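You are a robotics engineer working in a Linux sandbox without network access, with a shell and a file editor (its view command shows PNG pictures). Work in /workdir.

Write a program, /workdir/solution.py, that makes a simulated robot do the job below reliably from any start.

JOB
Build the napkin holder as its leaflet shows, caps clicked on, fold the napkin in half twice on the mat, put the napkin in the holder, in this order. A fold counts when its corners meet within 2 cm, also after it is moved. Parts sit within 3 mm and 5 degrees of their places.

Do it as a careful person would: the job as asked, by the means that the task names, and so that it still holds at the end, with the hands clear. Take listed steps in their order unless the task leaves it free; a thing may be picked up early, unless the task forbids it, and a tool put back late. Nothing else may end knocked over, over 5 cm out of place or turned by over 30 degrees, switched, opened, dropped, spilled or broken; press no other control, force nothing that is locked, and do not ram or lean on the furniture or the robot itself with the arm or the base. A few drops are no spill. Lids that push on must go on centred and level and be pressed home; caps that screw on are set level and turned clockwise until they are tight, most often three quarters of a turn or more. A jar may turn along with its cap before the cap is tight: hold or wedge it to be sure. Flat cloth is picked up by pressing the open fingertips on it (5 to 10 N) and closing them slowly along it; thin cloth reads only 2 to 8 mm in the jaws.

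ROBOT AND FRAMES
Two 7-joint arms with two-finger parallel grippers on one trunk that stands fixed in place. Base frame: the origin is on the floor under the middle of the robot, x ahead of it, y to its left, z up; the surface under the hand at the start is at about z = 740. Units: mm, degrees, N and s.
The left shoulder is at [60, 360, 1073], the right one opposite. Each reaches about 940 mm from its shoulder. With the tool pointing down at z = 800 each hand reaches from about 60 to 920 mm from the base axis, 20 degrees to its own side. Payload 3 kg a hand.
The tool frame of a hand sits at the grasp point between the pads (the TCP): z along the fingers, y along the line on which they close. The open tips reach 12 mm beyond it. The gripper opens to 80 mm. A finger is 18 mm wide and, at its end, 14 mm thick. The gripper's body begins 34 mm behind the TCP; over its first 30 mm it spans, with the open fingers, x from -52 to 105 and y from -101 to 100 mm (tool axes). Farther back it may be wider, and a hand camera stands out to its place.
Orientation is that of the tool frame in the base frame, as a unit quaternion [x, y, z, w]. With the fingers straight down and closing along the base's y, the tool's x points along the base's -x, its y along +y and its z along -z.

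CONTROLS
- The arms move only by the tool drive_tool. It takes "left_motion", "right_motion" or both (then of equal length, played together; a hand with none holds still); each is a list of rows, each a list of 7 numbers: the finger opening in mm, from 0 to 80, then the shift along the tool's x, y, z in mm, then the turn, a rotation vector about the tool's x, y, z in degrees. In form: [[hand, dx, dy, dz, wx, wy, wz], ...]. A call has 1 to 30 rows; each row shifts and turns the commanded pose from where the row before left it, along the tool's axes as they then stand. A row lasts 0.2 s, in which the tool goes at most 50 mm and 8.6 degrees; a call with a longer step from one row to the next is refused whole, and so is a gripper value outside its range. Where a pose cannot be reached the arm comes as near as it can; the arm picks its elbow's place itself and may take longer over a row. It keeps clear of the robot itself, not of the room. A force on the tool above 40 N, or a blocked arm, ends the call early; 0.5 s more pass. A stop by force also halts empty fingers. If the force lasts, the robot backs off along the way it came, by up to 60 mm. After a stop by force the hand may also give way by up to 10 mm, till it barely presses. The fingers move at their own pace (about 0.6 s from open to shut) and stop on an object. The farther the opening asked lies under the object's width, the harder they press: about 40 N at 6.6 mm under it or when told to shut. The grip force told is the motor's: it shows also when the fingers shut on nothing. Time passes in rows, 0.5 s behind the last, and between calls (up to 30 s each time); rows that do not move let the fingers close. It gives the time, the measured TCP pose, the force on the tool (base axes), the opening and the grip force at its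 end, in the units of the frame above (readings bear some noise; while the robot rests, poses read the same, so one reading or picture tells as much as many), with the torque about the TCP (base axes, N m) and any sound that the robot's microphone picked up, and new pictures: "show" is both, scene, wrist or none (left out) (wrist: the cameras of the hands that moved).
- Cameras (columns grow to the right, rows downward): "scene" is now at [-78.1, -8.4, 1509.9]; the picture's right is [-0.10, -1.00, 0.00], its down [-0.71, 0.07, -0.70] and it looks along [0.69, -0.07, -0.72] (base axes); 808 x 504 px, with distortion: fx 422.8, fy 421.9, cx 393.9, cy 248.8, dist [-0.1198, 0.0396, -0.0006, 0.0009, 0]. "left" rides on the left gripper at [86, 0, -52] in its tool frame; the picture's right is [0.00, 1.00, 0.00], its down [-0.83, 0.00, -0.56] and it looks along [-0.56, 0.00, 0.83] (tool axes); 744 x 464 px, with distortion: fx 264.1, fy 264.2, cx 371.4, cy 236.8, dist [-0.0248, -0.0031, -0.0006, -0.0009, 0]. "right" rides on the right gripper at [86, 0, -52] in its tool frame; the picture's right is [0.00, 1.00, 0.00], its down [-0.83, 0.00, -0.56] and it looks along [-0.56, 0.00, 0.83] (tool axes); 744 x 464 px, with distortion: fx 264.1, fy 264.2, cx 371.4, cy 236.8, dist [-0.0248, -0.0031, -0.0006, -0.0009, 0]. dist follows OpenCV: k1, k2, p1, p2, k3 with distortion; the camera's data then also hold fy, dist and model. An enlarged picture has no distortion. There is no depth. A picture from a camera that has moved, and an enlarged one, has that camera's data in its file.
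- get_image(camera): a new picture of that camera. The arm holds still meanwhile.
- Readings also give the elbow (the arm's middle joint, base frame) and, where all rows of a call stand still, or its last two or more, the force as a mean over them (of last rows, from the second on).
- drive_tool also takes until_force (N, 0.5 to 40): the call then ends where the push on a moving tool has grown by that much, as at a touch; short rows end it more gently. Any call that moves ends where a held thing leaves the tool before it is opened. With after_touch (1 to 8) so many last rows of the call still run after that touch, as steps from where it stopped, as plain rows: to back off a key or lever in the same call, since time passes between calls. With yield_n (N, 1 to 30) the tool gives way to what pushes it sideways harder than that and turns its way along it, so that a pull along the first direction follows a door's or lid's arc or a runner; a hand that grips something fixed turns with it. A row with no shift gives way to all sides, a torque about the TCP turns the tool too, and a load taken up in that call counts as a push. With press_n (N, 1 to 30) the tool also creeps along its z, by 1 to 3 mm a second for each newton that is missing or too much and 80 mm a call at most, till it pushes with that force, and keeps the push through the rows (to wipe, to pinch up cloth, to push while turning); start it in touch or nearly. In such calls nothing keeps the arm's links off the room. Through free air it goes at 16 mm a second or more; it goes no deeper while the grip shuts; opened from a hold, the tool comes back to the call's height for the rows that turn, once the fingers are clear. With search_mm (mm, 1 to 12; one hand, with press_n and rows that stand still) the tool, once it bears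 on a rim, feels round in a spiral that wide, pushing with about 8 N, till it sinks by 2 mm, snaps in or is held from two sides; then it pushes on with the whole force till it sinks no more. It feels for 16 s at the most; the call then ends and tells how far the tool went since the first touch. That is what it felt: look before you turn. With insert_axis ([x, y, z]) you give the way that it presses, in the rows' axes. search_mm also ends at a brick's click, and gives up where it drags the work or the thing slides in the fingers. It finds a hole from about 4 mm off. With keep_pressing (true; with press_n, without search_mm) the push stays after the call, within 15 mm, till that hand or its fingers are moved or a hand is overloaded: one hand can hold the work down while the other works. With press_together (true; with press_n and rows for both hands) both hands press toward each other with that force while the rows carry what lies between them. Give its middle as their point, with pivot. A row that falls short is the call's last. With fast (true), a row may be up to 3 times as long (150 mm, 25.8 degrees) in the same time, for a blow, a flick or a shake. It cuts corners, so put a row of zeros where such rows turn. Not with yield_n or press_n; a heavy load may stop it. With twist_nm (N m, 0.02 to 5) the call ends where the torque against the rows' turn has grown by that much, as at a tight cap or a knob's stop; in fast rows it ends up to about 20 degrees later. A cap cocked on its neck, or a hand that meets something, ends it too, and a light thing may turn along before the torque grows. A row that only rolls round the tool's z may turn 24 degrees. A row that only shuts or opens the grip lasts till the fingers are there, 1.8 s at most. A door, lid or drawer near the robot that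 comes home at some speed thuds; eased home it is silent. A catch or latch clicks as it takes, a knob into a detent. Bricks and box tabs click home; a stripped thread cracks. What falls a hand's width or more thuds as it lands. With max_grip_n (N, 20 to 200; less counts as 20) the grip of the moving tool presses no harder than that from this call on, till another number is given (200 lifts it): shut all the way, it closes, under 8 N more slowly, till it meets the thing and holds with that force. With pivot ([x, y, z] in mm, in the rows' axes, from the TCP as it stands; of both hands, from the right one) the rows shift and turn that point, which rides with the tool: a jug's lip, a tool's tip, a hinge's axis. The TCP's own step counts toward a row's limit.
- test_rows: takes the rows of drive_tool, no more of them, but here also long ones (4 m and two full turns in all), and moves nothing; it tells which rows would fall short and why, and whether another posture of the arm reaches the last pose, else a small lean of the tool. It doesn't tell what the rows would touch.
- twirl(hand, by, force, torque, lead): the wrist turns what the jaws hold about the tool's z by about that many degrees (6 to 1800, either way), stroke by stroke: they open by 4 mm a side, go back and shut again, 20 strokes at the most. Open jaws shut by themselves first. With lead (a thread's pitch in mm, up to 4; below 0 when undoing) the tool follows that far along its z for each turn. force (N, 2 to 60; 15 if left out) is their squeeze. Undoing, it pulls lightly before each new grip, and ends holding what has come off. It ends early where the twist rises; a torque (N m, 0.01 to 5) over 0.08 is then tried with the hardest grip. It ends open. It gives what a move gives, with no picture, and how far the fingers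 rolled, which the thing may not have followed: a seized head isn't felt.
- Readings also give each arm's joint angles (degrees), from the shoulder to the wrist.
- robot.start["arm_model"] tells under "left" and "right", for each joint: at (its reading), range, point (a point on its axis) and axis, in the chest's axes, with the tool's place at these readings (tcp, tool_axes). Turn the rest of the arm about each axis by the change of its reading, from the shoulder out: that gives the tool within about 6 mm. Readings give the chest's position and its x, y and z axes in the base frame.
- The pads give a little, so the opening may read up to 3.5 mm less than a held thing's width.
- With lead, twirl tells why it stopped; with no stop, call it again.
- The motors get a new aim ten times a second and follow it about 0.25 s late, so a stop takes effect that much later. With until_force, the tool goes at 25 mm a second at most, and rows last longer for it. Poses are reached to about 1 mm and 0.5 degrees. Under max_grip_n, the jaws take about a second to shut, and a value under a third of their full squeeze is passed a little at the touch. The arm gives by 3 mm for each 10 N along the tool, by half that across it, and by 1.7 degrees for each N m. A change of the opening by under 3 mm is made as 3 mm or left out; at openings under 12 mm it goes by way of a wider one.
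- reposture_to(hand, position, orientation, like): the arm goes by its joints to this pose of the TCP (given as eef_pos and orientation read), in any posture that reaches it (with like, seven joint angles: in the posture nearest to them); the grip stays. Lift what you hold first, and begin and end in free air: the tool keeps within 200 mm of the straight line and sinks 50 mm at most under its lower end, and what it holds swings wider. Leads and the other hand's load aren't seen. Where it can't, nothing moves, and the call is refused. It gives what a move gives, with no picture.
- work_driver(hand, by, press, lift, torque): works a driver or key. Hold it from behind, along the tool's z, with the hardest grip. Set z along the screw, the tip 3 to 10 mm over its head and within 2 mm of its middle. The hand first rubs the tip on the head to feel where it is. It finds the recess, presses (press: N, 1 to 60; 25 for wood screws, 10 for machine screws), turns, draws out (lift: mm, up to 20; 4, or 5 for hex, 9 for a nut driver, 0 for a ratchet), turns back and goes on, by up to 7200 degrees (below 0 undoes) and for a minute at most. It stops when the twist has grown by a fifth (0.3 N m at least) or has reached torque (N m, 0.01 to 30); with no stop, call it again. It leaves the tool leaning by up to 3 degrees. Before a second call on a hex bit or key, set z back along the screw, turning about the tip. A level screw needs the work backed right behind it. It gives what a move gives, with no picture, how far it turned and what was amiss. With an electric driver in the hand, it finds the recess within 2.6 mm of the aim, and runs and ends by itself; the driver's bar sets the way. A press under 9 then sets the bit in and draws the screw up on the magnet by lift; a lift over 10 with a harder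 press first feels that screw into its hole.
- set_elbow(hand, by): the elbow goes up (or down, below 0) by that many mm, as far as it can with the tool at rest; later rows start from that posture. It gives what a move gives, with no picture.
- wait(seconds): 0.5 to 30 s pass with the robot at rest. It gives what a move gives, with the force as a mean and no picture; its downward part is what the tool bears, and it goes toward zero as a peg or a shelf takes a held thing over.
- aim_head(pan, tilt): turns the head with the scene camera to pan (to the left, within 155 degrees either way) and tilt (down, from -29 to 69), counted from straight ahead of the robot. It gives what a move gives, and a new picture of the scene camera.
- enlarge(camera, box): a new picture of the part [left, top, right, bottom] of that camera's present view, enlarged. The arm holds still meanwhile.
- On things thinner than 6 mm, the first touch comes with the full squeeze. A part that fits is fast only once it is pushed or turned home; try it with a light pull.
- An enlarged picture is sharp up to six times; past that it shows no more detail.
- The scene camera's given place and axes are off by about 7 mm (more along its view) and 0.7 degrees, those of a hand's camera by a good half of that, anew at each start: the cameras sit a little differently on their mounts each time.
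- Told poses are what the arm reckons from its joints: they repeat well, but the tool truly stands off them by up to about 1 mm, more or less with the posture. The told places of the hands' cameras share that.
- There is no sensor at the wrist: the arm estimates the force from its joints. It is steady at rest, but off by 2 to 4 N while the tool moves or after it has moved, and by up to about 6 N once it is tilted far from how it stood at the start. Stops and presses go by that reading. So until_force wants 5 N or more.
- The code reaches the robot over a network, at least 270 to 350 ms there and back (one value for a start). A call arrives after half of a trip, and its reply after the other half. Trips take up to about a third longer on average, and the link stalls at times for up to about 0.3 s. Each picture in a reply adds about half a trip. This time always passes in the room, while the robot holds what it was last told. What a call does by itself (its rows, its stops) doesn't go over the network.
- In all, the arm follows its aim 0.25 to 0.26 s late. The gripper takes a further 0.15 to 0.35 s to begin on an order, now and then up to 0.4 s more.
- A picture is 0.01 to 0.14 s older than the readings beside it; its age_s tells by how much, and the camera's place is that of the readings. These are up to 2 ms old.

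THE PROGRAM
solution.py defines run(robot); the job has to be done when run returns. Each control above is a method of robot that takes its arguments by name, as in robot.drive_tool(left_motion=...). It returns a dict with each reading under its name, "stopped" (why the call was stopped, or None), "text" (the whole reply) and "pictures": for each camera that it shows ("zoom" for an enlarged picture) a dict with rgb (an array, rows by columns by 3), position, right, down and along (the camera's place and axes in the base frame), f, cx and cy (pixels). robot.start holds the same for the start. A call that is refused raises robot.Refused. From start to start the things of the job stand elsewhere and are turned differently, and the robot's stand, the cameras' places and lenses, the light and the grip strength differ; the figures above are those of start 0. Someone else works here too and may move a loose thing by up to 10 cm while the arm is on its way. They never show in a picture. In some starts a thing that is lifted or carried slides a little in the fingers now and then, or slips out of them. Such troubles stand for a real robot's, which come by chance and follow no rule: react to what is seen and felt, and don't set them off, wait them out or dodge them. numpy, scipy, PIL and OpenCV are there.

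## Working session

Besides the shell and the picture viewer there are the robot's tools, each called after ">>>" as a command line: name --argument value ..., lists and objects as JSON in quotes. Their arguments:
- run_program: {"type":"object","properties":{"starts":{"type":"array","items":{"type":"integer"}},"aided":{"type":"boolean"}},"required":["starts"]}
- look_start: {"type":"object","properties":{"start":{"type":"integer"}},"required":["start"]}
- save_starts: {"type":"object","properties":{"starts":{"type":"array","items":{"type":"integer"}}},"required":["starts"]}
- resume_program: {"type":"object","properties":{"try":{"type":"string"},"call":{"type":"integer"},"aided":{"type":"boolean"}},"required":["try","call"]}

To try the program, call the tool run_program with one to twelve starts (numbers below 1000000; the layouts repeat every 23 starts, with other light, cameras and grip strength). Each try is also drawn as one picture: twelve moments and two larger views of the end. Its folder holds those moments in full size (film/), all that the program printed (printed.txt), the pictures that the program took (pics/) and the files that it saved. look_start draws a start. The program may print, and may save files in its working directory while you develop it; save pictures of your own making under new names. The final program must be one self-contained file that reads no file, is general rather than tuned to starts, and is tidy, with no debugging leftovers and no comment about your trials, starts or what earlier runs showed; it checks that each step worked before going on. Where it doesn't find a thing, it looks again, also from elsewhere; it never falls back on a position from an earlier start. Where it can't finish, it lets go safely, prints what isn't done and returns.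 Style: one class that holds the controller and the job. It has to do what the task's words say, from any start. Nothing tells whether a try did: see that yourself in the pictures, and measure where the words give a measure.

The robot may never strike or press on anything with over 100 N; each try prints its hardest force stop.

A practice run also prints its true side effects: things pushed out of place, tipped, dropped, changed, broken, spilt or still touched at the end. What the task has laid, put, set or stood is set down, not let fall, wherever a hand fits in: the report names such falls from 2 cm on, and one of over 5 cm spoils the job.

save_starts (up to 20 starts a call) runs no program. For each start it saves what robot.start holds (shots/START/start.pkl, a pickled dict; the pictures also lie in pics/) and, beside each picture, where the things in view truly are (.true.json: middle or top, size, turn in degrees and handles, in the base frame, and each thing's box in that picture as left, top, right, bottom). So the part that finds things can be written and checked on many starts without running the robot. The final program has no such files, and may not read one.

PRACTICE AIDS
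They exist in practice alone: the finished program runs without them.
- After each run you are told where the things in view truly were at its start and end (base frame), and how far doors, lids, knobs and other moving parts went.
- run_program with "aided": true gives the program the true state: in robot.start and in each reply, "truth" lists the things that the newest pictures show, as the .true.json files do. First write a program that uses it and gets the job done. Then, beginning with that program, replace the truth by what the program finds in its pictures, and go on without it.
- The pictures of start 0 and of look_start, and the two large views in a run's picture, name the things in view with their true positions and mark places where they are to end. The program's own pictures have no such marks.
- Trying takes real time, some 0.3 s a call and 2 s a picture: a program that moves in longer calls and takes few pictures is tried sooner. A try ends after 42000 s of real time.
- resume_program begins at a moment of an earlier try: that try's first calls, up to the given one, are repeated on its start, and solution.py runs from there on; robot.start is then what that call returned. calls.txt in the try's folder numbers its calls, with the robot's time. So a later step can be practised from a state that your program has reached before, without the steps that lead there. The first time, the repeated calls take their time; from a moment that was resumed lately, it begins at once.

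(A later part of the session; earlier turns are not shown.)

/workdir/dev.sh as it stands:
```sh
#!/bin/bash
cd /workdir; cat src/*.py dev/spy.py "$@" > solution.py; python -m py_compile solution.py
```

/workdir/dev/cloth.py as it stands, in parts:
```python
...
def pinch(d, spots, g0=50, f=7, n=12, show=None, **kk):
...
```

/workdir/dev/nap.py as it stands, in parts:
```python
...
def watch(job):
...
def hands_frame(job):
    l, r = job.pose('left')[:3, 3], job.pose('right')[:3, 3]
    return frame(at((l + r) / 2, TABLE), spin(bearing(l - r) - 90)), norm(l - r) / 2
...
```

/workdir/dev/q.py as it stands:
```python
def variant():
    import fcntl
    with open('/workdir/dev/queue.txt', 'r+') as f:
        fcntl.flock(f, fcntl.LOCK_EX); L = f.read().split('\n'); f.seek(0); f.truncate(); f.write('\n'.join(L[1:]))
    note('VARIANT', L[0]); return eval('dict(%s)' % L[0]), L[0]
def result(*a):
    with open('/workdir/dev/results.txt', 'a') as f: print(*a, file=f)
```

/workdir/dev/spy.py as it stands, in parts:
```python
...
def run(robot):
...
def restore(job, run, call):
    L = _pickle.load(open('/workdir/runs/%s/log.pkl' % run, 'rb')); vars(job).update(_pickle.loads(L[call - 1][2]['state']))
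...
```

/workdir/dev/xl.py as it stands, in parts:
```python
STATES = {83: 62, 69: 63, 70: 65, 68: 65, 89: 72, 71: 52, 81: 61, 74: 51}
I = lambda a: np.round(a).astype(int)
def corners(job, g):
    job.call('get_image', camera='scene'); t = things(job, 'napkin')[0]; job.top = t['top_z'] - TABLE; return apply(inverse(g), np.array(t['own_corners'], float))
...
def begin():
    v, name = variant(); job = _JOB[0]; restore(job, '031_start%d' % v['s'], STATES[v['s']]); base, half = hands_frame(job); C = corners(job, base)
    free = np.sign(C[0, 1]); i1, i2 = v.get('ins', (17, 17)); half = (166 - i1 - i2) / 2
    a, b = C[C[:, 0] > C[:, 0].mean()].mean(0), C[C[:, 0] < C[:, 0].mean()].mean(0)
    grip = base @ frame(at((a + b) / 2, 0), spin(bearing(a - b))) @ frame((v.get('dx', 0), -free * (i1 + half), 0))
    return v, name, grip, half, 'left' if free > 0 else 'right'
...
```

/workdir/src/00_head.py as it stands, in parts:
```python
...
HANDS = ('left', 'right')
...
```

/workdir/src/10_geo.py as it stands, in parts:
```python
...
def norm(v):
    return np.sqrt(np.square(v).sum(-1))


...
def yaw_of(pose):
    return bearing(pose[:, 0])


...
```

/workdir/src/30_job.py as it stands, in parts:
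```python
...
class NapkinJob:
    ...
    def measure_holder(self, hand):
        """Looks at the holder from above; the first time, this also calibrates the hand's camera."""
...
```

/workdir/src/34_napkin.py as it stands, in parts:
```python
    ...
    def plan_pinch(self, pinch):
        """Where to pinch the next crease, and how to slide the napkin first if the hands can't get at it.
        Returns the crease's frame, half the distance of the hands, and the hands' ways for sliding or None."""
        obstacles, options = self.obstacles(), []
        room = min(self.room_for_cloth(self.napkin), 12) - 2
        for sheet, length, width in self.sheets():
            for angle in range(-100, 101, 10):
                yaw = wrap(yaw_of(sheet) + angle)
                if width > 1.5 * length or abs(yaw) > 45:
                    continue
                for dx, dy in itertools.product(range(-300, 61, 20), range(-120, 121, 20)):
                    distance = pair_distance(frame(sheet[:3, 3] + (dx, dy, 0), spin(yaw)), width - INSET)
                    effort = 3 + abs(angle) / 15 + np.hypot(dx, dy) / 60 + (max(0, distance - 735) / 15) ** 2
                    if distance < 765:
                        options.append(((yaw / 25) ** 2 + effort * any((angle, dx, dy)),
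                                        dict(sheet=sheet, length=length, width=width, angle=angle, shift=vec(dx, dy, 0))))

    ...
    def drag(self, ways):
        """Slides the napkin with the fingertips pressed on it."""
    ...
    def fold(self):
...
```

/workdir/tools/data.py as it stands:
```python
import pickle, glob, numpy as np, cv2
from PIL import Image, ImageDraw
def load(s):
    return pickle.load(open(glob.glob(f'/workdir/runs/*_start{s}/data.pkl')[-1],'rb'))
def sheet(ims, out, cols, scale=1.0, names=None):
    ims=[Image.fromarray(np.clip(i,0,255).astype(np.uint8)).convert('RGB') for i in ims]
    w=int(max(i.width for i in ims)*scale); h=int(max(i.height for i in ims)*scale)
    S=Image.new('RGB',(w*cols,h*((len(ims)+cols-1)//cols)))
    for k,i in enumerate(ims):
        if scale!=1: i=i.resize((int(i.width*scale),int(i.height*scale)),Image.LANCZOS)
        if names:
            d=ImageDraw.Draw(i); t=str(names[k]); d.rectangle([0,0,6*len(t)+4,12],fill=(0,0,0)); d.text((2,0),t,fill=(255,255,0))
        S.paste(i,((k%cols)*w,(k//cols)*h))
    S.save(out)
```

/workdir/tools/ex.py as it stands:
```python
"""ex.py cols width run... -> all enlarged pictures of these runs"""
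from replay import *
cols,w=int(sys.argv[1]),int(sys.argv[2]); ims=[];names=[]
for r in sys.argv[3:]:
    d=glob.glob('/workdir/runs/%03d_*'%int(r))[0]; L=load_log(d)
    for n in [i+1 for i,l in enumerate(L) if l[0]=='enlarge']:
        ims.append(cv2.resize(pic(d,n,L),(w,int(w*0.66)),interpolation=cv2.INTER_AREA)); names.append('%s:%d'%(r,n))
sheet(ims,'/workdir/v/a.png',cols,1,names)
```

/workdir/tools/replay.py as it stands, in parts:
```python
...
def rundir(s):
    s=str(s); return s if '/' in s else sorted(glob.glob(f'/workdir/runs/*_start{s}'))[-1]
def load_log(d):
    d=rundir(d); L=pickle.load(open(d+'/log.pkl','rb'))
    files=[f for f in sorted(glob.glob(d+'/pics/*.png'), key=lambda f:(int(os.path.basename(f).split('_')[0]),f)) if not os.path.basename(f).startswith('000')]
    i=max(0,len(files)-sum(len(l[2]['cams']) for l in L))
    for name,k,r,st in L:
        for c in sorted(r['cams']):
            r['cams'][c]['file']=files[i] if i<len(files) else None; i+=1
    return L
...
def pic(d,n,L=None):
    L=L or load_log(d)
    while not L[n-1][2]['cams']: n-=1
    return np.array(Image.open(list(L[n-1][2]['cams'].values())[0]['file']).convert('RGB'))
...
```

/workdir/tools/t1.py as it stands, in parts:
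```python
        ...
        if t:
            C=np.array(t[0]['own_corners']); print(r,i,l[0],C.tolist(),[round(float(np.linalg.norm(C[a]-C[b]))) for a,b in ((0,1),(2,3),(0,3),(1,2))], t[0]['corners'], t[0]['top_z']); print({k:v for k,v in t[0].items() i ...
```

>>> resume_program --try "031_start83" --call 62 --aided true

```text
start 83: the program ran to its end; ended at 255 s after 50 calls; force stops 0; side effects: none; picture: runs/117_start83/film.png
truly, at the start (base frame, mm): holder middle [559.0, -82.0, 768.0], turned -89.0 degrees; snowflake panel middle [642.0, -272.0, 764.0], turned -12.0 degrees; lettered panel middle [635.0, -307.0, 764.0], turned -12.0 degrees; snowflake panel middle [627.0, -343.0, 764.0], turned -12.0 degrees; lettered panel middle [620.0, -378.0, 764.0], turned -12.0 degrees; snow cap middle [728.0, -23.0, 750.0], turned -96.0 degrees; snow cap middle [792.0, -44.0, 750.0], turned 73.0 degrees; snow cap middle [817.0, -157.0, 750.0], turned -86.0 degrees; snow cap middle [785.0, -285.0, 750.0], turned -114.0 degrees; napkin middle [763.0, 321.0, 741.0], its own corners [[564.0, 449.0, 741.0], [633.0, 123.0, 741.0], [961.0, 199.0, 741.0], [894.0, 511.0, 741.0]], 98% lying open; mat top [710.0, 260.0, 740.0], turned 90.0 degrees; holder top [559.0, -82.0, 748.0], turned 91.0 degrees; panel rest middle [631.0, -325.0, 748.0], turned -102.0 degrees; long snowflake arm middle [585.0, -472.0, 746.0], turned -3.0 degrees; long snowflake arm middle [585.0, -538.0, 746.0], turned 1.0 degrees; long snowflake arm middle [735.0, -472.0, 746.0], turned 3.0 degrees
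truly, at the end (base frame, mm): holder middle [559.0, -82.0, 768.0], turned -89.0 degrees; snowflake panel middle [642.0, -272.0, 764.0], turned -12.0 degrees; lettered panel middle [635.0, -307.0, 764.0], turned -12.0 degrees; snowflake panel middle [627.0, -343.0, 764.0], turned -12.0 degrees; lettered panel middle [620.0, -378.0, 764.0], turned -12.0 degrees; snow cap middle [728.0, -23.0, 750.0], turned -96.0 degrees; snow cap middle [792.0, -44.0, 750.0], turned 73.0 degrees; snow cap middle [817.0, -157.0, 750.0], turned -86.0 degrees; snow cap middle [785.0, -285.0, 750.0], turned -114.0 degrees; napkin middle [490.0, 238.0, 744.0], its own corners [[589.0, 172.0, 742.0], [586.0, 173.0, 741.0], [543.0, 151.0, 741.0], [563.0, 156.0, 741.0]], 26% lying open; mat top [710.0, 260.0, 740.0], turned 90.0 degrees; holder top [559.0, -82.0, 748.0], turned 91.0 degrees
calls 50 time 254
```

```bash
cd /workdir && cat dev/results.txt; cat > tools/ex2.py <<'EOF'
"""ex2.py width run... -> each enlarged picture, and under it the hands' part of the next scene picture"""
from replay import *
w=int(sys.argv[1]); rows=[]
for r in sys.argv[2:]:
    d=glob.glob('/workdir/runs/%03d_*'%int(r))[0]; L=load_log(d); A=[];B=[]
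    for n in [i+1 for i,l in enumerate(L) if l[0]=='enlarge']:
        A.append(cv2.resize(pic(d,n,L),(w,int(w*0.6)),interpolation=cv2.INTER_AREA))
        m=min((i+1 for i,l in enumerate(L) if l[0]=='get_image' and l[1]['camera']=='scene'),key=lambda m:abs(m-n-0.1)); c=L[m-1][2]['cams']['scene']; R=L[n-1][2]
        R=R if 'left_eef_pos' in R else L[m-1][2]
        k=max(i for i in range(n) if 'left_eef_pos' in L[i][2]) if any('left_eef_pos' in l[2] for l in L[:n]) else None
        p=(np.array(L[k][2]['left_eef_pos'])+L[k][2]['right_eef_pos'])/2-(0,0,50)-c['position']; z=p@c['along']; u=c['cx']+c['f']*(p@c['right'])/z; v=c['cy']+c['f']*(p@c['down'])/z; s=c['f']*190/z
        B.append(cv2.warpAffine(pic(d,m,L),np.float32([[w/2/s,0,w/2-u*w/2/s],[0,w/2/s,w*0.4-v*w/2/s]]),(w,int(w*0.8)),flags=cv2.INTER_CUBIC))
    rows+=[np.hstack(A),np.hstack(B)]
W=max(r.shape[1] for r in rows); cv2.imwrite('/workdir/v/a.png',np.vstack([np.pad(r,((0,0),(0,W-r.shape[1]),(0,0))) for r in rows])[...,::-1])
EOF
cd tools && python ex2.py 300 117
```

```text
s=83,dx=1,roll=(70,45,75),gap=14,depth=22,along=-8,do='open:38:38 g:14:14 cr:47 fr:47 g:13:13 C:19 cj:0 F:19 fj:0' 
    3.2 2.9 [166 166 146 143] [90 89 81 80] [array([0, 1]), array([1, 0])] [86 86 76 75] [70 67 62 59] [71 69 63 50] 2.9 
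    H [165 164 142 135] laid e51 end [149 146 103 123] [-63 -62 -84 -79] e50 top 30.0
```

View /workdir/v/a.png

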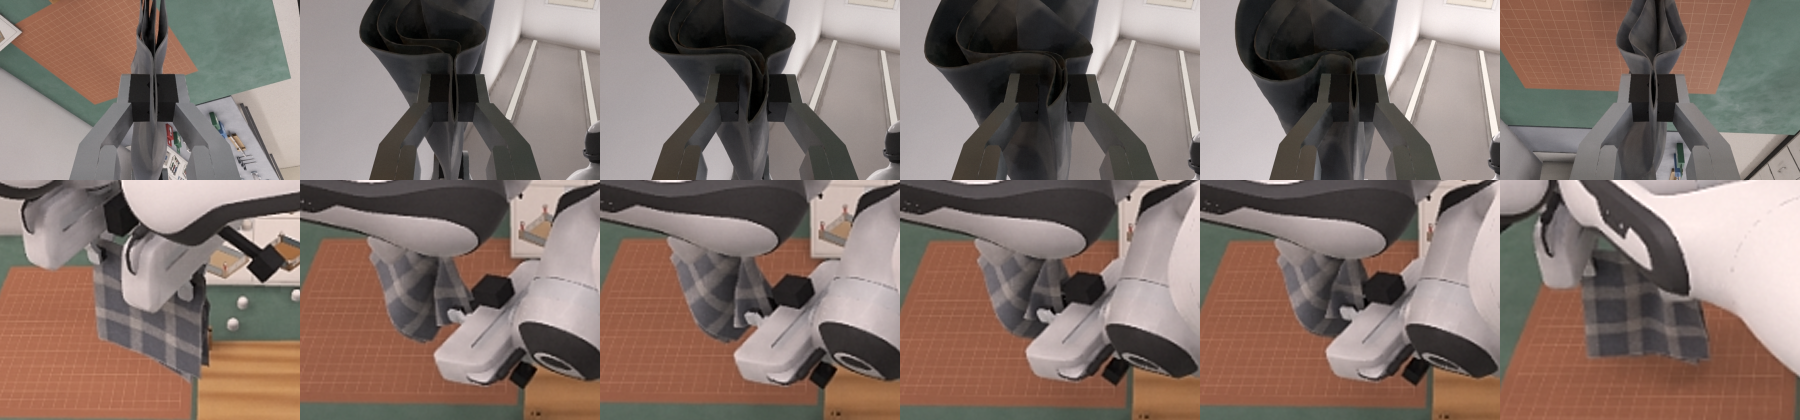

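```bash
cd /workdir && python - <<'EOF'
s=open('src/34_napkin.py').read()
s=s.replace("if width > 1.5 * length or abs(yaw) > 45:","if (width > length) == bool(self.folds) or abs(yaw) > 50:")
open('src/34_napkin.py','w').write(s)
open('dev/m4.py','w').write('''
class Done(Exception): pass
def main(job):
    watch(job); pinch = job.pinch_up; drag = job.drag
    def pinch_up(*a):
        if job.folds: raise Done
        pinch(*a)
    def drag2(w): drag(w); job.ndrag = getattr(job, 'ndrag', 0) + 1
    job.pinch_up, job.drag = pinch_up, drag2
    for hand in HANDS: job.measure_holder(hand)
    job.fold(); n1 = getattr(job, 'ndrag', 0)
    try: job.fold()
    except Done:
        g, half = hands_frame(job); C = corners(job, g); result(os.getcwd()[-12:], 'call', len(_LOG), 'drags', n1, job.ndrag - n1, 'at', I(g[:2, 3]), int(yaw_of(g)), I(C).tolist(), 'top', job.top)
import os
''')
EOF
./dev.sh dev/nap.py dev/q.py dev/xl.py dev/m4.py; : > dev/results.txt
```

```text
(no output)
```

>>> run_program --starts '[83,68,69,70]' --aided true

```text
start 83: the program ran to its end; ended at 249 s after 83 calls; force stops 0; side effects: none; picture: runs/118_start83/film.png
truly, at the start (base frame, mm): holder middle [559.0, -82.0, 768.0], turned -89.0 degrees; snowflake panel middle [642.0, -272.0, 764.0], turned -12.0 degrees; lettered panel middle [635.0, -307.0, 764.0], turned -12.0 degrees; snowflake panel middle [627.0, -343.0, 764.0], turned -12.0 degrees; lettered panel middle [620.0, -378.0, 764.0], turned -12.0 degrees; snow cap middle [728.0, -23.0, 750.0], turned -96.0 degrees; snow cap middle [792.0, -44.0, 750.0], turned 73.0 degrees; snow cap middle [817.0, -157.0, 750.0], turned -86.0 degrees; snow cap middle [785.0, -285.0, 750.0], turned -114.0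 degrees; napkin middle [763.0, 321.0, 741.0], its own corners [[564.0, 449.0, 741.0], [633.0, 123.0, 741.0], [961.0, 199.0, 741.0], [894.0, 511.0, 741.0]], 98% lying open; mat top [710.0, 260.0, 740.0], turned 90.0 degrees; holder top [559.0, -82.0, 748.0], turned 91.0 degrees; panel rest middle [631.0, -325.0, 748.0], turned -102.0 degrees; long snowflake arm middle [585.0, -472.0, 746.0], turned -3.0 degrees; long snowflake arm middle [585.0, -538.0, 746.0], turned 1.0 degrees; long snowflake arm middle [735.0, -472.0, 746.0], turned 3.0 degrees
truly, at the end (base frame, mm): holder middle [559.0, -82.0, 768.0], turned -89.0 degrees; snowflake panel middle [642.0, -272.0, 764.0], turned -12.0 degrees; lettered panel middle [635.0, -307.0, 764.0], turned -12.0 degrees; snowflake panel middle [627.0, -343.0, 764.0], turned -12.0 degrees; lettered panel middle [620.0, -378.0, 764.0], turned -12.0 degrees; snow cap middle [728.0, -23.0, 750.0], turned -96.0 degrees; snow cap middle [792.0, -44.0, 750.0], turned 73.0 degrees; snow cap middle [817.0, -157.0, 750.0], turned -86.0 degrees; snow cap middle [785.0, -285.0, 750.0], turned -114.0 degrees; napkin middle [657.0, 270.0, 742.0], its own corners [[707.0, 91.0, 741.0], [633.0, 80.0, 741.0], [784.0, 382.0, 741.0], [782.0, 419.0, 741.0]], 55% lying open; mat top [710.0, 260.0, 740.0], turned 90.0 degrees; holder top [559.0, -82.0, 748.0], turned 91.0 degrees; penguin ornament pack middle [750.0, 760.0, 778.0], turned -87.0 degrees; snowflake ornament pack middle [650.0, 760.0, 778.0], turned -84.0 degrees; star ornament pack middle [550.0, 760.0, 778.0], turned -90.0 degrees; napkin holder leaflet middle [949.0, -133.0, 873.0], turned -90.0 degrees
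Traceback (most recent call last):
  File "solution.py", line 1538, in run
    (main if 'main' in globals() else NapkinJob.run)(job)
    ~~~~~~~~~~~~~~~~~~~~~~~~~~~~~~~~~~~~~~~~~~~~~~~~^^^^^
  File "solution.py", line 1630, in main
    try: job.fold()
         ~~~~~~~~^^
  File "solution.py", line 1467, in fold
    raise Trouble("the napkin can't be brought within reach")
<run_path>.Trouble: the napkin can't be brought within reach

calls 83 time 248

start 68: the program ran to its end; ended at 197 s after 75 calls; force stops 0; side effects: none; picture: runs/118_start68/film.png
truly, at the start (base frame, mm): holder middle [552.0, 14.0, 768.0], turned -90.0 degrees; snowflake panel middle [624.0, -185.0, 764.0], turned 7.0 degrees; lettered panel middle [628.0, -221.0, 764.0], turned 7.0 degrees; snowflake panel middle [632.0, -257.0, 764.0], turned 7.0 degrees; lettered panel middle [637.0, -292.0, 764.0], turned 7.0 degrees; snow cap middle [754.0, 8.0, 750.0], turned -136.0 degrees; snow cap middle [736.0, -58.0, 750.0], turned 61.0 degrees; snow cap middle [788.0, -141.0, 750.0], turned -112.0 degrees; snow cap middle [807.0, -232.0, 750.0], turned 27.0 degrees; napkin middle [719.0, 405.0, 741.0], its own corners [[491.0, 471.0, 741.0], [652.0, 180.0, 741.0], [943.0, 346.0, 741.0], [791.0, 623.0, 741.0]], 98% lying open; mat top [710.0, 360.0, 740.0], turned 90.0 degrees; holder top [552.0, 14.0, 748.0], turned 90.0 degrees; panel rest middle [630.0, -239.0, 748.0], turned -83.0 degrees; long snowflake arm middle [585.0, -372.0, 746.0], turned -3.0 degrees; long snowflake arm middle [585.0, -438.0, 746.0], turned 1.0 degrees; long snowflake arm middle [735.0, -372.0, 746.0], turned 3.0 degrees
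truly, at the end (base frame, mm): holder middle [552.0, 14.0, 768.0], turned -90.0 degrees; snowflake panel middle [624.0, -185.0, 764.0], turned 7.0 degrees; lettered panel middle [628.0, -221.0, 764.0], turned 7.0 degrees; snowflake panel middle [632.0, -257.0, 764.0], turned 7.0 degrees; lettered panel middle [637.0, -292.0, 764.0], turned 7.0 degrees; snow cap middle [754.0, 8.0, 750.0], turned -136.0 degrees; snow cap middle [736.0, -58.0, 750.0], turned 61.0 degrees; snow cap middle [788.0, -141.0, 750.0], turned -112.0 degrees; napkin middle [500.0, 296.0, 741.0], its own corners [[334.0, 214.0, 741.0], [334.0, 213.0, 742.0], [667.0, 218.0, 741.0], [667.0, 224.0, 741.0]], 51% lying open; mat top [710.0, 360.0, 740.0], turned 90.0 degrees; holder top [552.0, 14.0, 748.0], turned 90.0 degrees
calls 75 time 194

start 69: the program ran to its end; ended at 153 s after 56 calls; force stops 1, the hardest at 42 N; side effects: none; picture: runs/118_start69/film.png
truly, at the start (base frame, mm): holder middle [559.0, -224.0, 768.0], turned -90.0 degrees; snowflake panel middle [542.0, -397.0, 764.0], turned -5.0 degrees; lettered panel middle [539.0, -433.0, 764.0], turned -5.0 degrees; snowflake panel middle [536.0, -469.0, 764.0], turned -5.0 degrees; lettered panel middle [533.0, -505.0, 764.0], turned -5.0 degrees; snow cap middle [799.0, -343.0, 750.0], turned -120.0 degrees; snow cap middle [808.0, -161.0, 750.0], turned -72.0 degrees; snow cap middle [744.0, -294.0, 750.0], turned -70.0 degrees; snow cap middle [723.0, -126.0, 750.0], turned 54.0 degrees; napkin middle [725.0, 180.0, 741.0], its own corners [[540.0, 328.0, 741.0], [576.0, -4.0, 741.0], [910.0, 40.0, 741.0], [874.0, 356.0, 741.0]], 98% lying open; mat top [710.0, 110.0, 740.0], turned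 90.0 degrees; holder top [559.0, -224.0, 748.0], turned 90.0 degrees; panel rest middle [537.0, -451.0, 748.0], turned -95.0 degrees; long snowflake arm middle [585.0, -622.0, 746.0], turned -3.0 degrees
truly, at the end (base frame, mm): holder middle [559.0, -224.0, 768.0], turned -90.0 degrees; snowflake panel middle [542.0, -397.0, 764.0], turned -5.0 degrees; lettered panel middle [539.0, -433.0, 764.0], turned -5.0 degrees; snowflake panel middle [536.0, -469.0, 764.0], turned -5.0 degrees; lettered panel middle [533.0, -505.0, 764.0], turned -5.0 degrees; snow cap middle [799.0, -343.0, 750.0], turned -120.0 degrees; snow cap middle [808.0, -161.0, 750.0], turned -72.0 degrees; snow cap middle [744.0, -294.0, 750.0], turned -70.0 degrees; snow cap middle [723.0, -126.0, 750.0], turned 54.0 degrees; napkin middle [617.0, 135.0, 741.0], its own corners [[488.0, -1.0, 741.0], [494.0, -3.0, 741.0], [804.0, 130.0, 742.0], [797.0, 131.0, 741.0]], 51% lying open; mat top [710.0, 110.0, 740.0], turned 90.0 degrees; holder top [559.0, -224.0, 748.0], turned 90.0 degrees; star ornament pack middle [550.0, 610.0, 778.0], turned -90.0 degrees; snowflake ornament pack middle [650.0, 610.0, 778.0], turned -84.0 degrees; penguin ornament pack middle [750.0, 610.0, 778.0], turned -87.0 degrees
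calls 56 time 150

start 70: the program ran to its end; ended at 109 s after 46 calls; force stops 0; side effects: none; picture: runs/118_start70/film.png
truly, at the start (base frame, mm): holder middle [623.0, 5.0, 768.0], turned -85.0 degrees; snowflake panel middle [591.0, -191.0, 764.0], turned -7.0 degrees; lettered panel middle [587.0, -227.0, 764.0], turned -7.0 degrees; snowflake panel middle [582.0, -263.0, 764.0], turned -7.0 degrees; lettered panel middle [578.0, -299.0, 764.0], turned -7.0 degrees; snow cap middle [791.0, -140.0, 750.0], turned -171.0 degrees; snow cap middle [801.0, 12.0, 750.0], turned -178.0 degrees; snow cap middle [788.0, -36.0, 750.0], turned -100.0 degrees; snow cap middle [792.0, -245.0, 750.0], turned 100.0 degrees; napkin middle [692.0, 365.0, 741.0], its own corners [[490.0, 489.0, 741.0], [567.0, 164.0, 741.0], [893.0, 248.0, 741.0], [818.0, 558.0, 741.0]], 98% lying open; mat top [710.0, 360.0, 740.0], turned 90.0 degrees; holder top [623.0, 5.0, 748.0], turned 95.0 degrees; panel rest middle [584.0, -245.0, 748.0], turned -97.0 degrees; long snowflake arm middle [585.0, -372.0, 746.0], turned -3.0 degrees; long snowflake arm middle [585.0, -438.0, 746.0], turned 1.0 degrees; long snowflake arm middle [735.0, -372.0, 746.0], turned 3.0 degrees
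truly, at the end (base frame, mm): holder middle [623.0, 5.0, 768.0], turned -85.0 degrees; snowflake panel middle [591.0, -191.0, 764.0], turned -7.0 degrees; lettered panel middle [587.0, -227.0, 764.0], turned -7.0 degrees; snowflake panel middle [582.0, -263.0, 764.0], turned -7.0 degrees; lettered panel middle [578.0, -299.0, 764.0], turned -7.0 degrees; snow cap middle [791.0, -140.0, 750.0], turned -171.0 degrees; snow cap middle [801.0, 12.0, 750.0], turned -178.0 degrees; snow cap middle [788.0, -36.0, 750.0], turned -100.0 degrees; snow cap middle [792.0, -245.0, 750.0], turned 100.0 degrees; napkin middle [535.0, 402.0, 741.0], its own corners [[319.0, 502.0, 741.0], [436.0, 185.0, 741.0], [750.0, 306.0, 741.0], [635.0, 613.0, 741.0]], 100% lying open; mat top [710.0, 360.0, 740.0], turned 90.0 degrees; holder top [623.0, 5.0, 748.0], turned 95.0 degrees; long snowflake arm middle [585.0, -570.0, 746.0], turned 3.0 degrees; long snowflake arm middle [585.0, -504.0, 746.0], turned -2.0 degrees; long snowflake arm middle [585.0, -438.0, 746.0], turned 1.0 degrees
Traceback (most recent call last):
  File "solution.py", line 1538, in run
    (main if 'main' in globals() else NapkinJob.run)(job)
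    ~~~~~~~~~~~~~~~~~~~~~~~~~~~~~~~~~~~~~~~~~~~~~~~~^^^^^
  File "solution.py", line 1629, in main
    job.fold(); n1 = getattr(job, 'ndrag', 0)
    ~~~~~~~~^^
  File "solution.py", line 1461, in fold
    grip, half, ways = self.plan_pinch(pinch)
                       ~~~~~~~~~~~~~~~^^^^^^^
  File "solution.py", line 1367, in plan_pinch
    raise Trouble("the hands can't get at the napkin")
<run_path>.Trouble: the hands can't get at the napkin

calls 46 time 108
```

```bash
cd /workdir && cat dev/results.txt; grep -h "NAP\|TROUBLE" runs/118_*/spy.txt | cut -c1-150
```

```text
/118_start69 call 56 drags 1 1 at [619 139] 19 [[-171, -87, 1], [-166, -91, 1], [171, -71, 2], [165, -68, 1]] top 16.0
/118_start68 call 75 drags 3 1 at [499 299] 0 [[-165, -86, 1], [-165, -87, 2], [168, -80, 1], [168, -74, 1]] top 10.0
#14   NAP see0 491,471,741 652,180,741 943,346,741 791,623,741 top 12 D [333 335 316 336 469 464]
#22   NAP see0 377,451,741 560,170,741 840,355,741 660,629,741 top 10 D [335 336 328 334 473 470]
#30   NAP see0 357,435,741 555,163,741 825,362,741 630,628,741 top 10 D [336 335 330 334 474 471]
#42   NAP see0 310,314,741 614,175,741 754,481,741 452,617,741 top 6 D [334 337 331 335 474 471]
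#58   NAP see1 657,172,741 658,170,742 771,488,741 765,489,741 top 12 D [  2 337   6 335 336 336]
#71   NAP see1 334,214,741 334,213,742 667,218,741 667,224,741 top 10 D [  1 333   6 333 333 333]
#15   NAP see0 540,328,741 576,-4,741 910,40,741 874,356,741 top 11 D [334 337 318 335 469 467]
#25   NAP see0 473,171,741 678,-59,741 926,169,741 681,393,741 top 20 D [308 337 332 304 453 452]
#41   NAP see1 672,-44,741 677,-40,741 719,295,742 714,290,741 top 15 D [  6 338   7 337 342 332]
#52   NAP see1 488,-1,741 494,-3,741 804,130,742 797,131,741 top 16 D [  6 337   7 336 342 331]
#14   NAP see0 490,489,741 567,164,741 893,248,741 818,558,741 top 11 D [334 337 319 335 470 467]
#22   NAP see0 378,517,741 463,191,741 788,279,741 705,596,741 top 9 D [337 337 328 336 474 472]
#30   NAP see0 359,517,741 451,192,741 773,287,741 683,603,741 top 9 D [338 336 329 335 474 472]
#38   NAP see0 339,510,741 444,189,741 762,297,741 659,609,741 top 10 D [338 336 329 335 474 472]
#46   NAP see0 319,502,741 436,185,741 750,306,741 635,613,741 top 10 D [338 337 328 335 473 472]
#46    TROUBLE the hands can't get at the napkin
#14   NAP see0 564,449,741 633,123,741 961,199,741 894,511,741 top 11 D [333 337 319 336 469 468]
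#22   NAP see0 374,412,741 506,103,741 812,242,741 677,541,741 top 13 D [336 336 328 329 470 470]
#33   NAP see0 365,238,741 568,80,741 792,332,741 524,533,741 top 25 D [257 337 335 335 437 455]
#50   NAP see1 707,91,741 633,80,741 784,382,741 782,419,741 top 17 D [ 75 338  37 336 301 370]
#56   NAP see1 707,91,741 633,80,741 784,382,741 782,419,741 top 17 D [ 75 338  37 336 301 370]
#62   NAP see1 707,91,741 633,80,741 784,382,741 782,419,741 top 17 D [ 75 338  37 336 301 370]
#68   NAP see1 707,91,741 633,80,741 784,382,741 782,419,741 top 17 D [ 75 338  37 336 301 370]
#74   NAP see1 707,91,741 633,80,741 784,382,741 782,419,741 top 17 D [ 75 338  37 336 301 370]
#80   NAP see1 707,91,741 633,80,741 784,382,741 782,419,741 top 17 D [ 75 338  37 336 301 370]
#83    TROUBLE the napkin can't be brought within reach
```

```bash
cd /workdir && python - <<'EOF'
s=open('dev/xl.py').read()
s=s.replace("restore(job, '031_start%d' % v['s'], STATES[v['s']])","restore(job, *(('031_start%d' % v['s'], STATES[v['s']]) if v['s'] in STATES else NEW[v['s']]))")
s="NEW = {'68b': ('118_start68', 75), '69b': ('118_start69', 56)}\n"+s
open('dev/xl.py','w').write(s)
s=open('dev/x24.py').read()
open('dev/x24.py','w').write(s[s.index('def main(job)'):])
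EOF
./dev.sh dev/nap.py dev/q.py dev/xl.py dev/xm.py dev/x24.py; : > dev/results.txt
cat > dev/queue.txt <<'EOF'
s='68b',dz=0,do='? open:70:70 g:36:36 ? g:14:14 ? C:19 cj:0 F:19 fj:0 ?'
s='68b',dz=16,do='open:38:38 g:14:14 ? cr:47 fr:80 g:12:45 ? C:19 cj:0 C:72 ? fg:12 F:18 fj:0 ?'
EOF
```

```text
(no output)
```

>>> resume_program --try "118_start68" --call 75 --aided true

```text
start 68: the program ran to its end; ended at 251 s after 30 calls; force stops 0; side effects: none; picture: runs/119_start68/film.png
truly, at the start (base frame, mm): holder middle [552.0, 14.0, 768.0], turned -90.0 degrees; snowflake panel middle [624.0, -185.0, 764.0], turned 7.0 degrees; lettered panel middle [628.0, -221.0, 764.0], turned 7.0 degrees; snowflake panel middle [632.0, -257.0, 764.0], turned 7.0 degrees; lettered panel middle [637.0, -292.0, 764.0], turned 7.0 degrees; snow cap middle [754.0, 8.0, 750.0], turned -136.0 degrees; snow cap middle [736.0, -58.0, 750.0], turned 61.0 degrees; snow cap middle [788.0, -141.0, 750.0], turned -112.0 degrees; snow cap middle [807.0, -232.0, 750.0], turned 27.0 degrees; napkin middle [719.0, 405.0, 741.0], its own corners [[491.0, 471.0, 741.0], [652.0, 180.0, 741.0], [943.0, 346.0, 741.0], [791.0, 623.0, 741.0]], 98% lying open; mat top [710.0, 360.0, 740.0], turned 90.0 degrees; holder top [552.0, 14.0, 748.0], turned 90.0 degrees; panel rest middle [630.0, -239.0, 748.0], turned -83.0 degrees; long snowflake arm middle [585.0, -372.0, 746.0], turned -3.0 degrees; long snowflake arm middle [585.0, -438.0, 746.0], turned 1.0 degrees; long snowflake arm middle [735.0, -372.0, 746.0], turned 3.0 degrees
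truly, at the end (base frame, mm): holder middle [552.0, 14.0, 768.0], turned -90.0 degrees; snowflake panel middle [624.0, -185.0, 764.0], turned 7.0 degrees; lettered panel middle [628.0, -221.0, 764.0], turned 7.0 degrees; snowflake panel middle [632.0, -257.0, 764.0], turned 7.0 degrees; lettered panel middle [637.0, -292.0, 764.0], turned 7.0 degrees; snow cap middle [754.0, 8.0, 750.0], turned -136.0 degrees; snow cap middle [736.0, -58.0, 750.0], turned 61.0 degrees; snow cap middle [788.0, -141.0, 750.0], turned -112.0 degrees; snow cap middle [807.0, -232.0, 750.0], turned 27.0 degrees; napkin middle [490.0, 224.0, 743.0], its own corners [[558.0, 145.0, 741.0], [554.0, 144.0, 741.0], [541.0, 116.0, 751.0], [598.0, 160.0, 741.0]], 31% lying open; mat top [710.0, 360.0, 740.0], turned 90.0 degrees; holder top [552.0, 14.0, 748.0], turned 90.0 degrees
calls 30 time 251
```

>>> resume_program --try "118_start68" --call 75 --aided true

```text
start 68: the program ran to its end; ended at 273 s after 40 calls; force stops 0; side effects: none; picture: runs/120_start68/film.png
truly, at the start (base frame, mm): holder middle [552.0, 14.0, 768.0], turned -90.0 degrees; snowflake panel middle [624.0, -185.0, 764.0], turned 7.0 degrees; lettered panel middle [628.0, -221.0, 764.0], turned 7.0 degrees; snowflake panel middle [632.0, -257.0, 764.0], turned 7.0 degrees; lettered panel middle [637.0, -292.0, 764.0], turned 7.0 degrees; snow cap middle [754.0, 8.0, 750.0], turned -136.0 degrees; snow cap middle [736.0, -58.0, 750.0], turned 61.0 degrees; snow cap middle [788.0, -141.0, 750.0], turned -112.0 degrees; snow cap middle [807.0, -232.0, 750.0], turned 27.0 degrees; napkin middle [719.0, 405.0, 741.0], its own corners [[491.0, 471.0, 741.0], [652.0, 180.0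, 741.0], [943.0, 346.0, 741.0], [791.0, 623.0, 741.0]], 98% lying open; mat top [710.0, 360.0, 740.0], turned 90.0 degrees; holder top [552.0, 14.0, 748.0], turned 90.0 degrees; panel rest middle [630.0, -239.0, 748.0], turned -83.0 degrees; long snowflake arm middle [585.0, -372.0, 746.0], turned -3.0 degrees; long snowflake arm middle [585.0, -438.0, 746.0], turned 1.0 degrees; long snowflake arm middle [735.0, -372.0, 746.0], turned 3.0 degrees
truly, at the end (base frame, mm): holder middle [552.0, 14.0, 768.0], turned -90.0 degrees; snowflake panel middle [624.0, -185.0, 764.0], turned 7.0 degrees; lettered panel middle [628.0, -221.0, 764.0], turned 7.0 degrees; snowflake panel middle [632.0, -257.0, 764.0], turned 7.0 degrees; lettered panel middle [637.0, -292.0, 764.0], turned 7.0 degrees; snow cap middle [736.0, -58.0, 750.0], turned 61.0 degrees; snow cap middle [807.0, -232.0, 750.0], turned 27.0 degrees; napkin middle [477.0, 235.0, 743.0], its own corners [[564.0, 165.0, 741.0], [543.0, 158.0, 741.0], [542.0, 138.0, 741.0], [543.0, 140.0, 741.0]], 28% lying open; mat top [710.0, 360.0, 740.0], turned 90.0 degrees; holder top [552.0, 14.0, 748.0], turned 90.0 degrees
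calls 40 time 272
```

```bash
cd /workdir && cat dev/results.txt; cd tools && python ex.py 5 360 119 120
```

```text
s='68b',dz=0,do='? open:70:70 g:36:36 ? g:14:14 ? C:19 cj:0 F:19 fj:0 ?' 
    [-167 -167  166  167] [-149 -149  152  152] [-137 -137  138  152] [-136 -136  132  155] 3.2 5.0  STOP(stopped in row 8 (right h)
    H [150 148 138 184] laid e51 end [118 114 101 158] [ -90  -91 -119  -75] e72 top 25.0
s='68b',dz=16,do='open:38:38 g:14:14 ? cr:47 fr:80 g:12:45 ? C:19 cj:0 C:72 ? fg:12 F:18 fj:0 ?' 
    [-154 -154  155  156] [-137 -136  138  139] [-134 -133  138  137] [-124 -116  115  116] 4.3 2.5 
    H [148 128 124 127] laid e34 end [124 103 102 103] [-70 -77 -97 -95] e34 top 19.0
```

View /workdir/v/a.png

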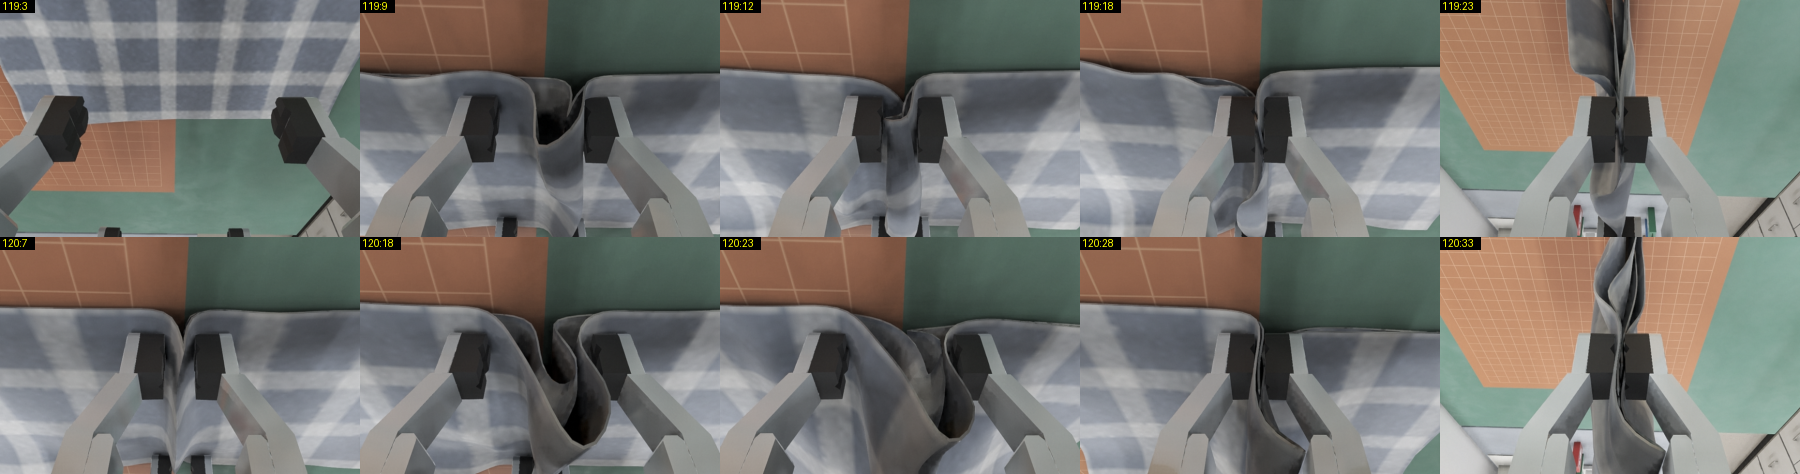

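```bash
cd /workdir/tools && cat > allv.py <<'EOF'
from replay import *
import re
for d in sorted(glob.glob('/workdir/runs/*')):
    n=int(d.split('/')[-1][:3])
    if n<int(sys.argv[1]) or n>int(sys.argv[2]): continue
    try: v=re.search('VARIANT (.*)',open(d+'/spy.txt').read()).group(1); L=load_log(d)
    except Exception: continue
    T=[t for l in L for t in (l[2].get('truth') or []) if t['name']=='napkin']
    if not T: continue
    C=np.array(T[-1]['own_corners']); e=max(np.linalg.norm(a-b) for a in C for b in C)
    print(n,v[:70].replace(' ',''),'|',(C[:,0]-C[:,0].min()).astype(int).tolist(),'e%d'%e)
EOF
python allv.py 32 103 | sed 's/, /,/g'
```

```text
32 run='031_start83',call=62 | [8,5,0,15] e49
33 run='031_start83',call=62,stages=(56,32,12,0),pics=1 | [9,4,0,18] e51
34 run='031_start83',call=62,F=13 | [3,0,0,15] e50
35 run='031_start83',call=62,F=5 | [6,3,0,17] e49
36 run='031_start83',call=62,dy=10,dh=-2 | [16,1,0,27] e30
37 run='031_start83',call=62,op=30,inset=19 | [325,0,1,319] e331
38 run='031_start83',call=62,op=42,inset=19 | [9,0,3,34] e34
39 run='031_start83',call=62,op=54,inset=19 | [22,0,19,32] e32
40 run='031_start83',call=62,op=70,inset=19 | [39,0,42,32] e130
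41 run='031_start83',call=62,op=42,inset=19,pre=(12,5) | [0,0,1,17] e17
42 run='031_start83',call=62,op=42,inset=19 | [8,0,4,35] e35
43 run='031_start83',call=62,op=42,inset=19,pre=(12,9) | [2,0,4,30] e30
44 run='031_start83',call=62,op=42,inset=19,pre=(18,5) | [7,0,6,35] e35
45 run='031_start83',call=62,op=42,inset=19,pre=(12,5),pull=3 | [6,0,5,38] e38
46 run='031_start83',call=62,op=42,inset=13,pre=(12,5) | [4,0,3,36] e36
47 run='031_start83',call=62,op=80,inset=19,pre=(20,12) | [0,25,31,30] e34
48 run='031_start83',call=62,ins=(84,) | [140,7,3,0] e190
49 run='031_start83',call=62,ins=(20,124),lean=15 | [0,1,4,16] e18
50 run='031_start83',call=62,ins=(40,145),lean=15 | [19,0,2,46] e48
51 run='031_start83',call=62 | [8,0,6,35] e35
52 run='031_start69',call=63,way=1 | [13,10,0,3] e17
53 run='031_start83',call=62,tests=[('base',-1),('base',1),('long',-1),(' | [0,7,14,19] e146
54 run='031_start83',call=62,ins=(19,1) | [9,7,0,26] e29
55 run='031_start83',call=62,ins=(19,8) | [5,0,34,54] e147
56 run='031_start83',call=62,ins=(14,26) | [6,0,0,18] e21
57 s=83,st=[(42,16,6),(80,14,8)] | [3,0,1,8] e18
58 s=83,st=[(42,16,6),(66,14,8)] | [5,1,0,11] e12
59 s=70,st=[(42,16,6),(80,14,8)] | [15,2,0,20] e25
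60 s=83,st=[(42,0,0)],rg=(38,26,14) | [7,3,0,18] e23
61 s=83,st=[(42,0,0)],rg=(52,30,14) | [28,25,0,26] e29
62 s=70,st=[(42,0,0)],rg=(38,26,14) | [21,0,29,30] e191
63 s=83,op=40,hem=4 | [209,0,192,197] e218
64 s=83,op=56,hem=5 | [92,0,71,84] e93
66 s=83,t=[(80,25,4.2),(66,25,4.2),(42,25,4.2),(80,16,4.2),(66,16,4.2),(8 | [330,0,17,329] e336
67 s=83,op=80,gap=14,apex=50 | [330,0,2,325] e335
68 s=83,op=48,gap=14,apex=34 | [331,0,1,325] e336
69 s=83,op=80,gap=14,apex=50 | [0,31,26,12] e31
70 s=83,op=48,gap=14,apex=34 | [0,113,47,66] e160
71 s=83,st=[(80,14,6)],F=20,ins=(17,17),tests=[('long',1),('long',-1)] | [7,4,0,8] e53
72 s=70,st=[(80,14,6)],F=20,ins=(17,17),tests=[('long',1),('long',-1)] | [310,0,2,305] e331
73 s=69,st=[(80,14,6)],F=20,ins=(17,17),tests=[('long',1),('long',-1)] | [11,5,0,12] e33
74 s=89,st=[(80,14,6)],F=20,ins=(17,17),tests=[('long',1),('long',-1)] | [23,7,0,26] e43
75 s=83,op=80,p=0.7 | [6,2,0,13] e33
76 s=83,op=80,p=0 | [7,6,0,15] e47
77 s=83,op=80,p=-0.7 | [5,4,0,10] e53
78 s=83,st=[(42,16),(48,12)] | [26,21,0,19] e33
79 s=70,st=[(42,16),(48,12)] | [13,11,0,7] e13
80 s=69,st=[(42,16),(48,12)] | [13,10,0,0] e18
81 run='078_start83',call=18,t=[(30,'long'),(60,'long'),(60,'short'),(0,' | [0,69,397,330] e469
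82 s=83,st=[(42,16),(48,12)],t=[(30,'long'),(60,'long'),(60,'short'),(0,' | [28,26,0,17] e35
83 s=70,dx=2,st=[('B',42,6),('B',44,0)] | [19,13,0,12] e25
84 s=70,dx=2,st=[('B',42,8),('F',46,0),('C',46,0)] | [37,37,0,3] e86
85 s=70,dx=2,st=[('C',42,0),('F',68,0),('C',46,0)] | [43,4,0,25] e51
86 s=70,dx=2,ins=(8,17),st=[('B',40,0)] | [64,0,42,42] e167
87 s=70,dx=2,ins=(25,8),st=[('B',40,0)] | [66,46,0,20] e159
88 s=83,dx=2,ins=(8,17),st=[('B',40,0)] | [20,17,0,18] e21
89 s=83,dx=2,ins=(8,28),st=[('B',40,3)],c=3 | [36,31,0,25] e48
90 s=70,dx=2,op=48,ins=(17,25),path=[(70,0,0),(140,0,20),(280,0,40)] | [12,5,0,8] e17
91 s=70,dx=2,op=48,ins=(17,25),zc=130,B=(115,55,25) | [14,7,0,35] e35
92 s=70,dx=2,op=48,ins=(17,25),zc=130,B=(124,82,20) | [26,25,13,0] e28
93 s=83,dx=2,op=48,ins=(17,25),zc=130,B=(124,82,20) | [68,0,17,21] e213
94 s=69,dx=2,op=48,ins=(17,25),zc=130,B=(124,82,20) | [58,10,0,11] e101
95 s=70,dx=2,op=48,ins=(12,25),r=-40 | [24,0,14,19] e25
96 s=69,dx=2,op=48,ins=(12,25),r=0 | [36,0,14,30] e36
97 s=70,dx=2,op=48,ins=(12,25),r=-40,t=[dict(mid=1),dict(way=-1),dict(k=' | [28,0,23,30] e50
98 s=70,dx=1,seed=(38,14),op=80 | [28,16,0,9] e33
99 s=69,dx=1,seed=(38,14),op=80 | [22,22,0,4] e28
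100 s=83,dx=1,seed=(38,14),op=80 | [25,13,0,6] e29
101 s=69,dx=1,seed=(38,14),op=80,fin=6 | [22,0,13,23] e30
102 s=69,dx=1,seed=(38,14),op=80,fin=4.5 | [24,22,0,3] e27
103 s=69,dx=1,seed=(38,14),op=80,fin=0,mg=20,lift=5 | [25,23,0,6] e28
```

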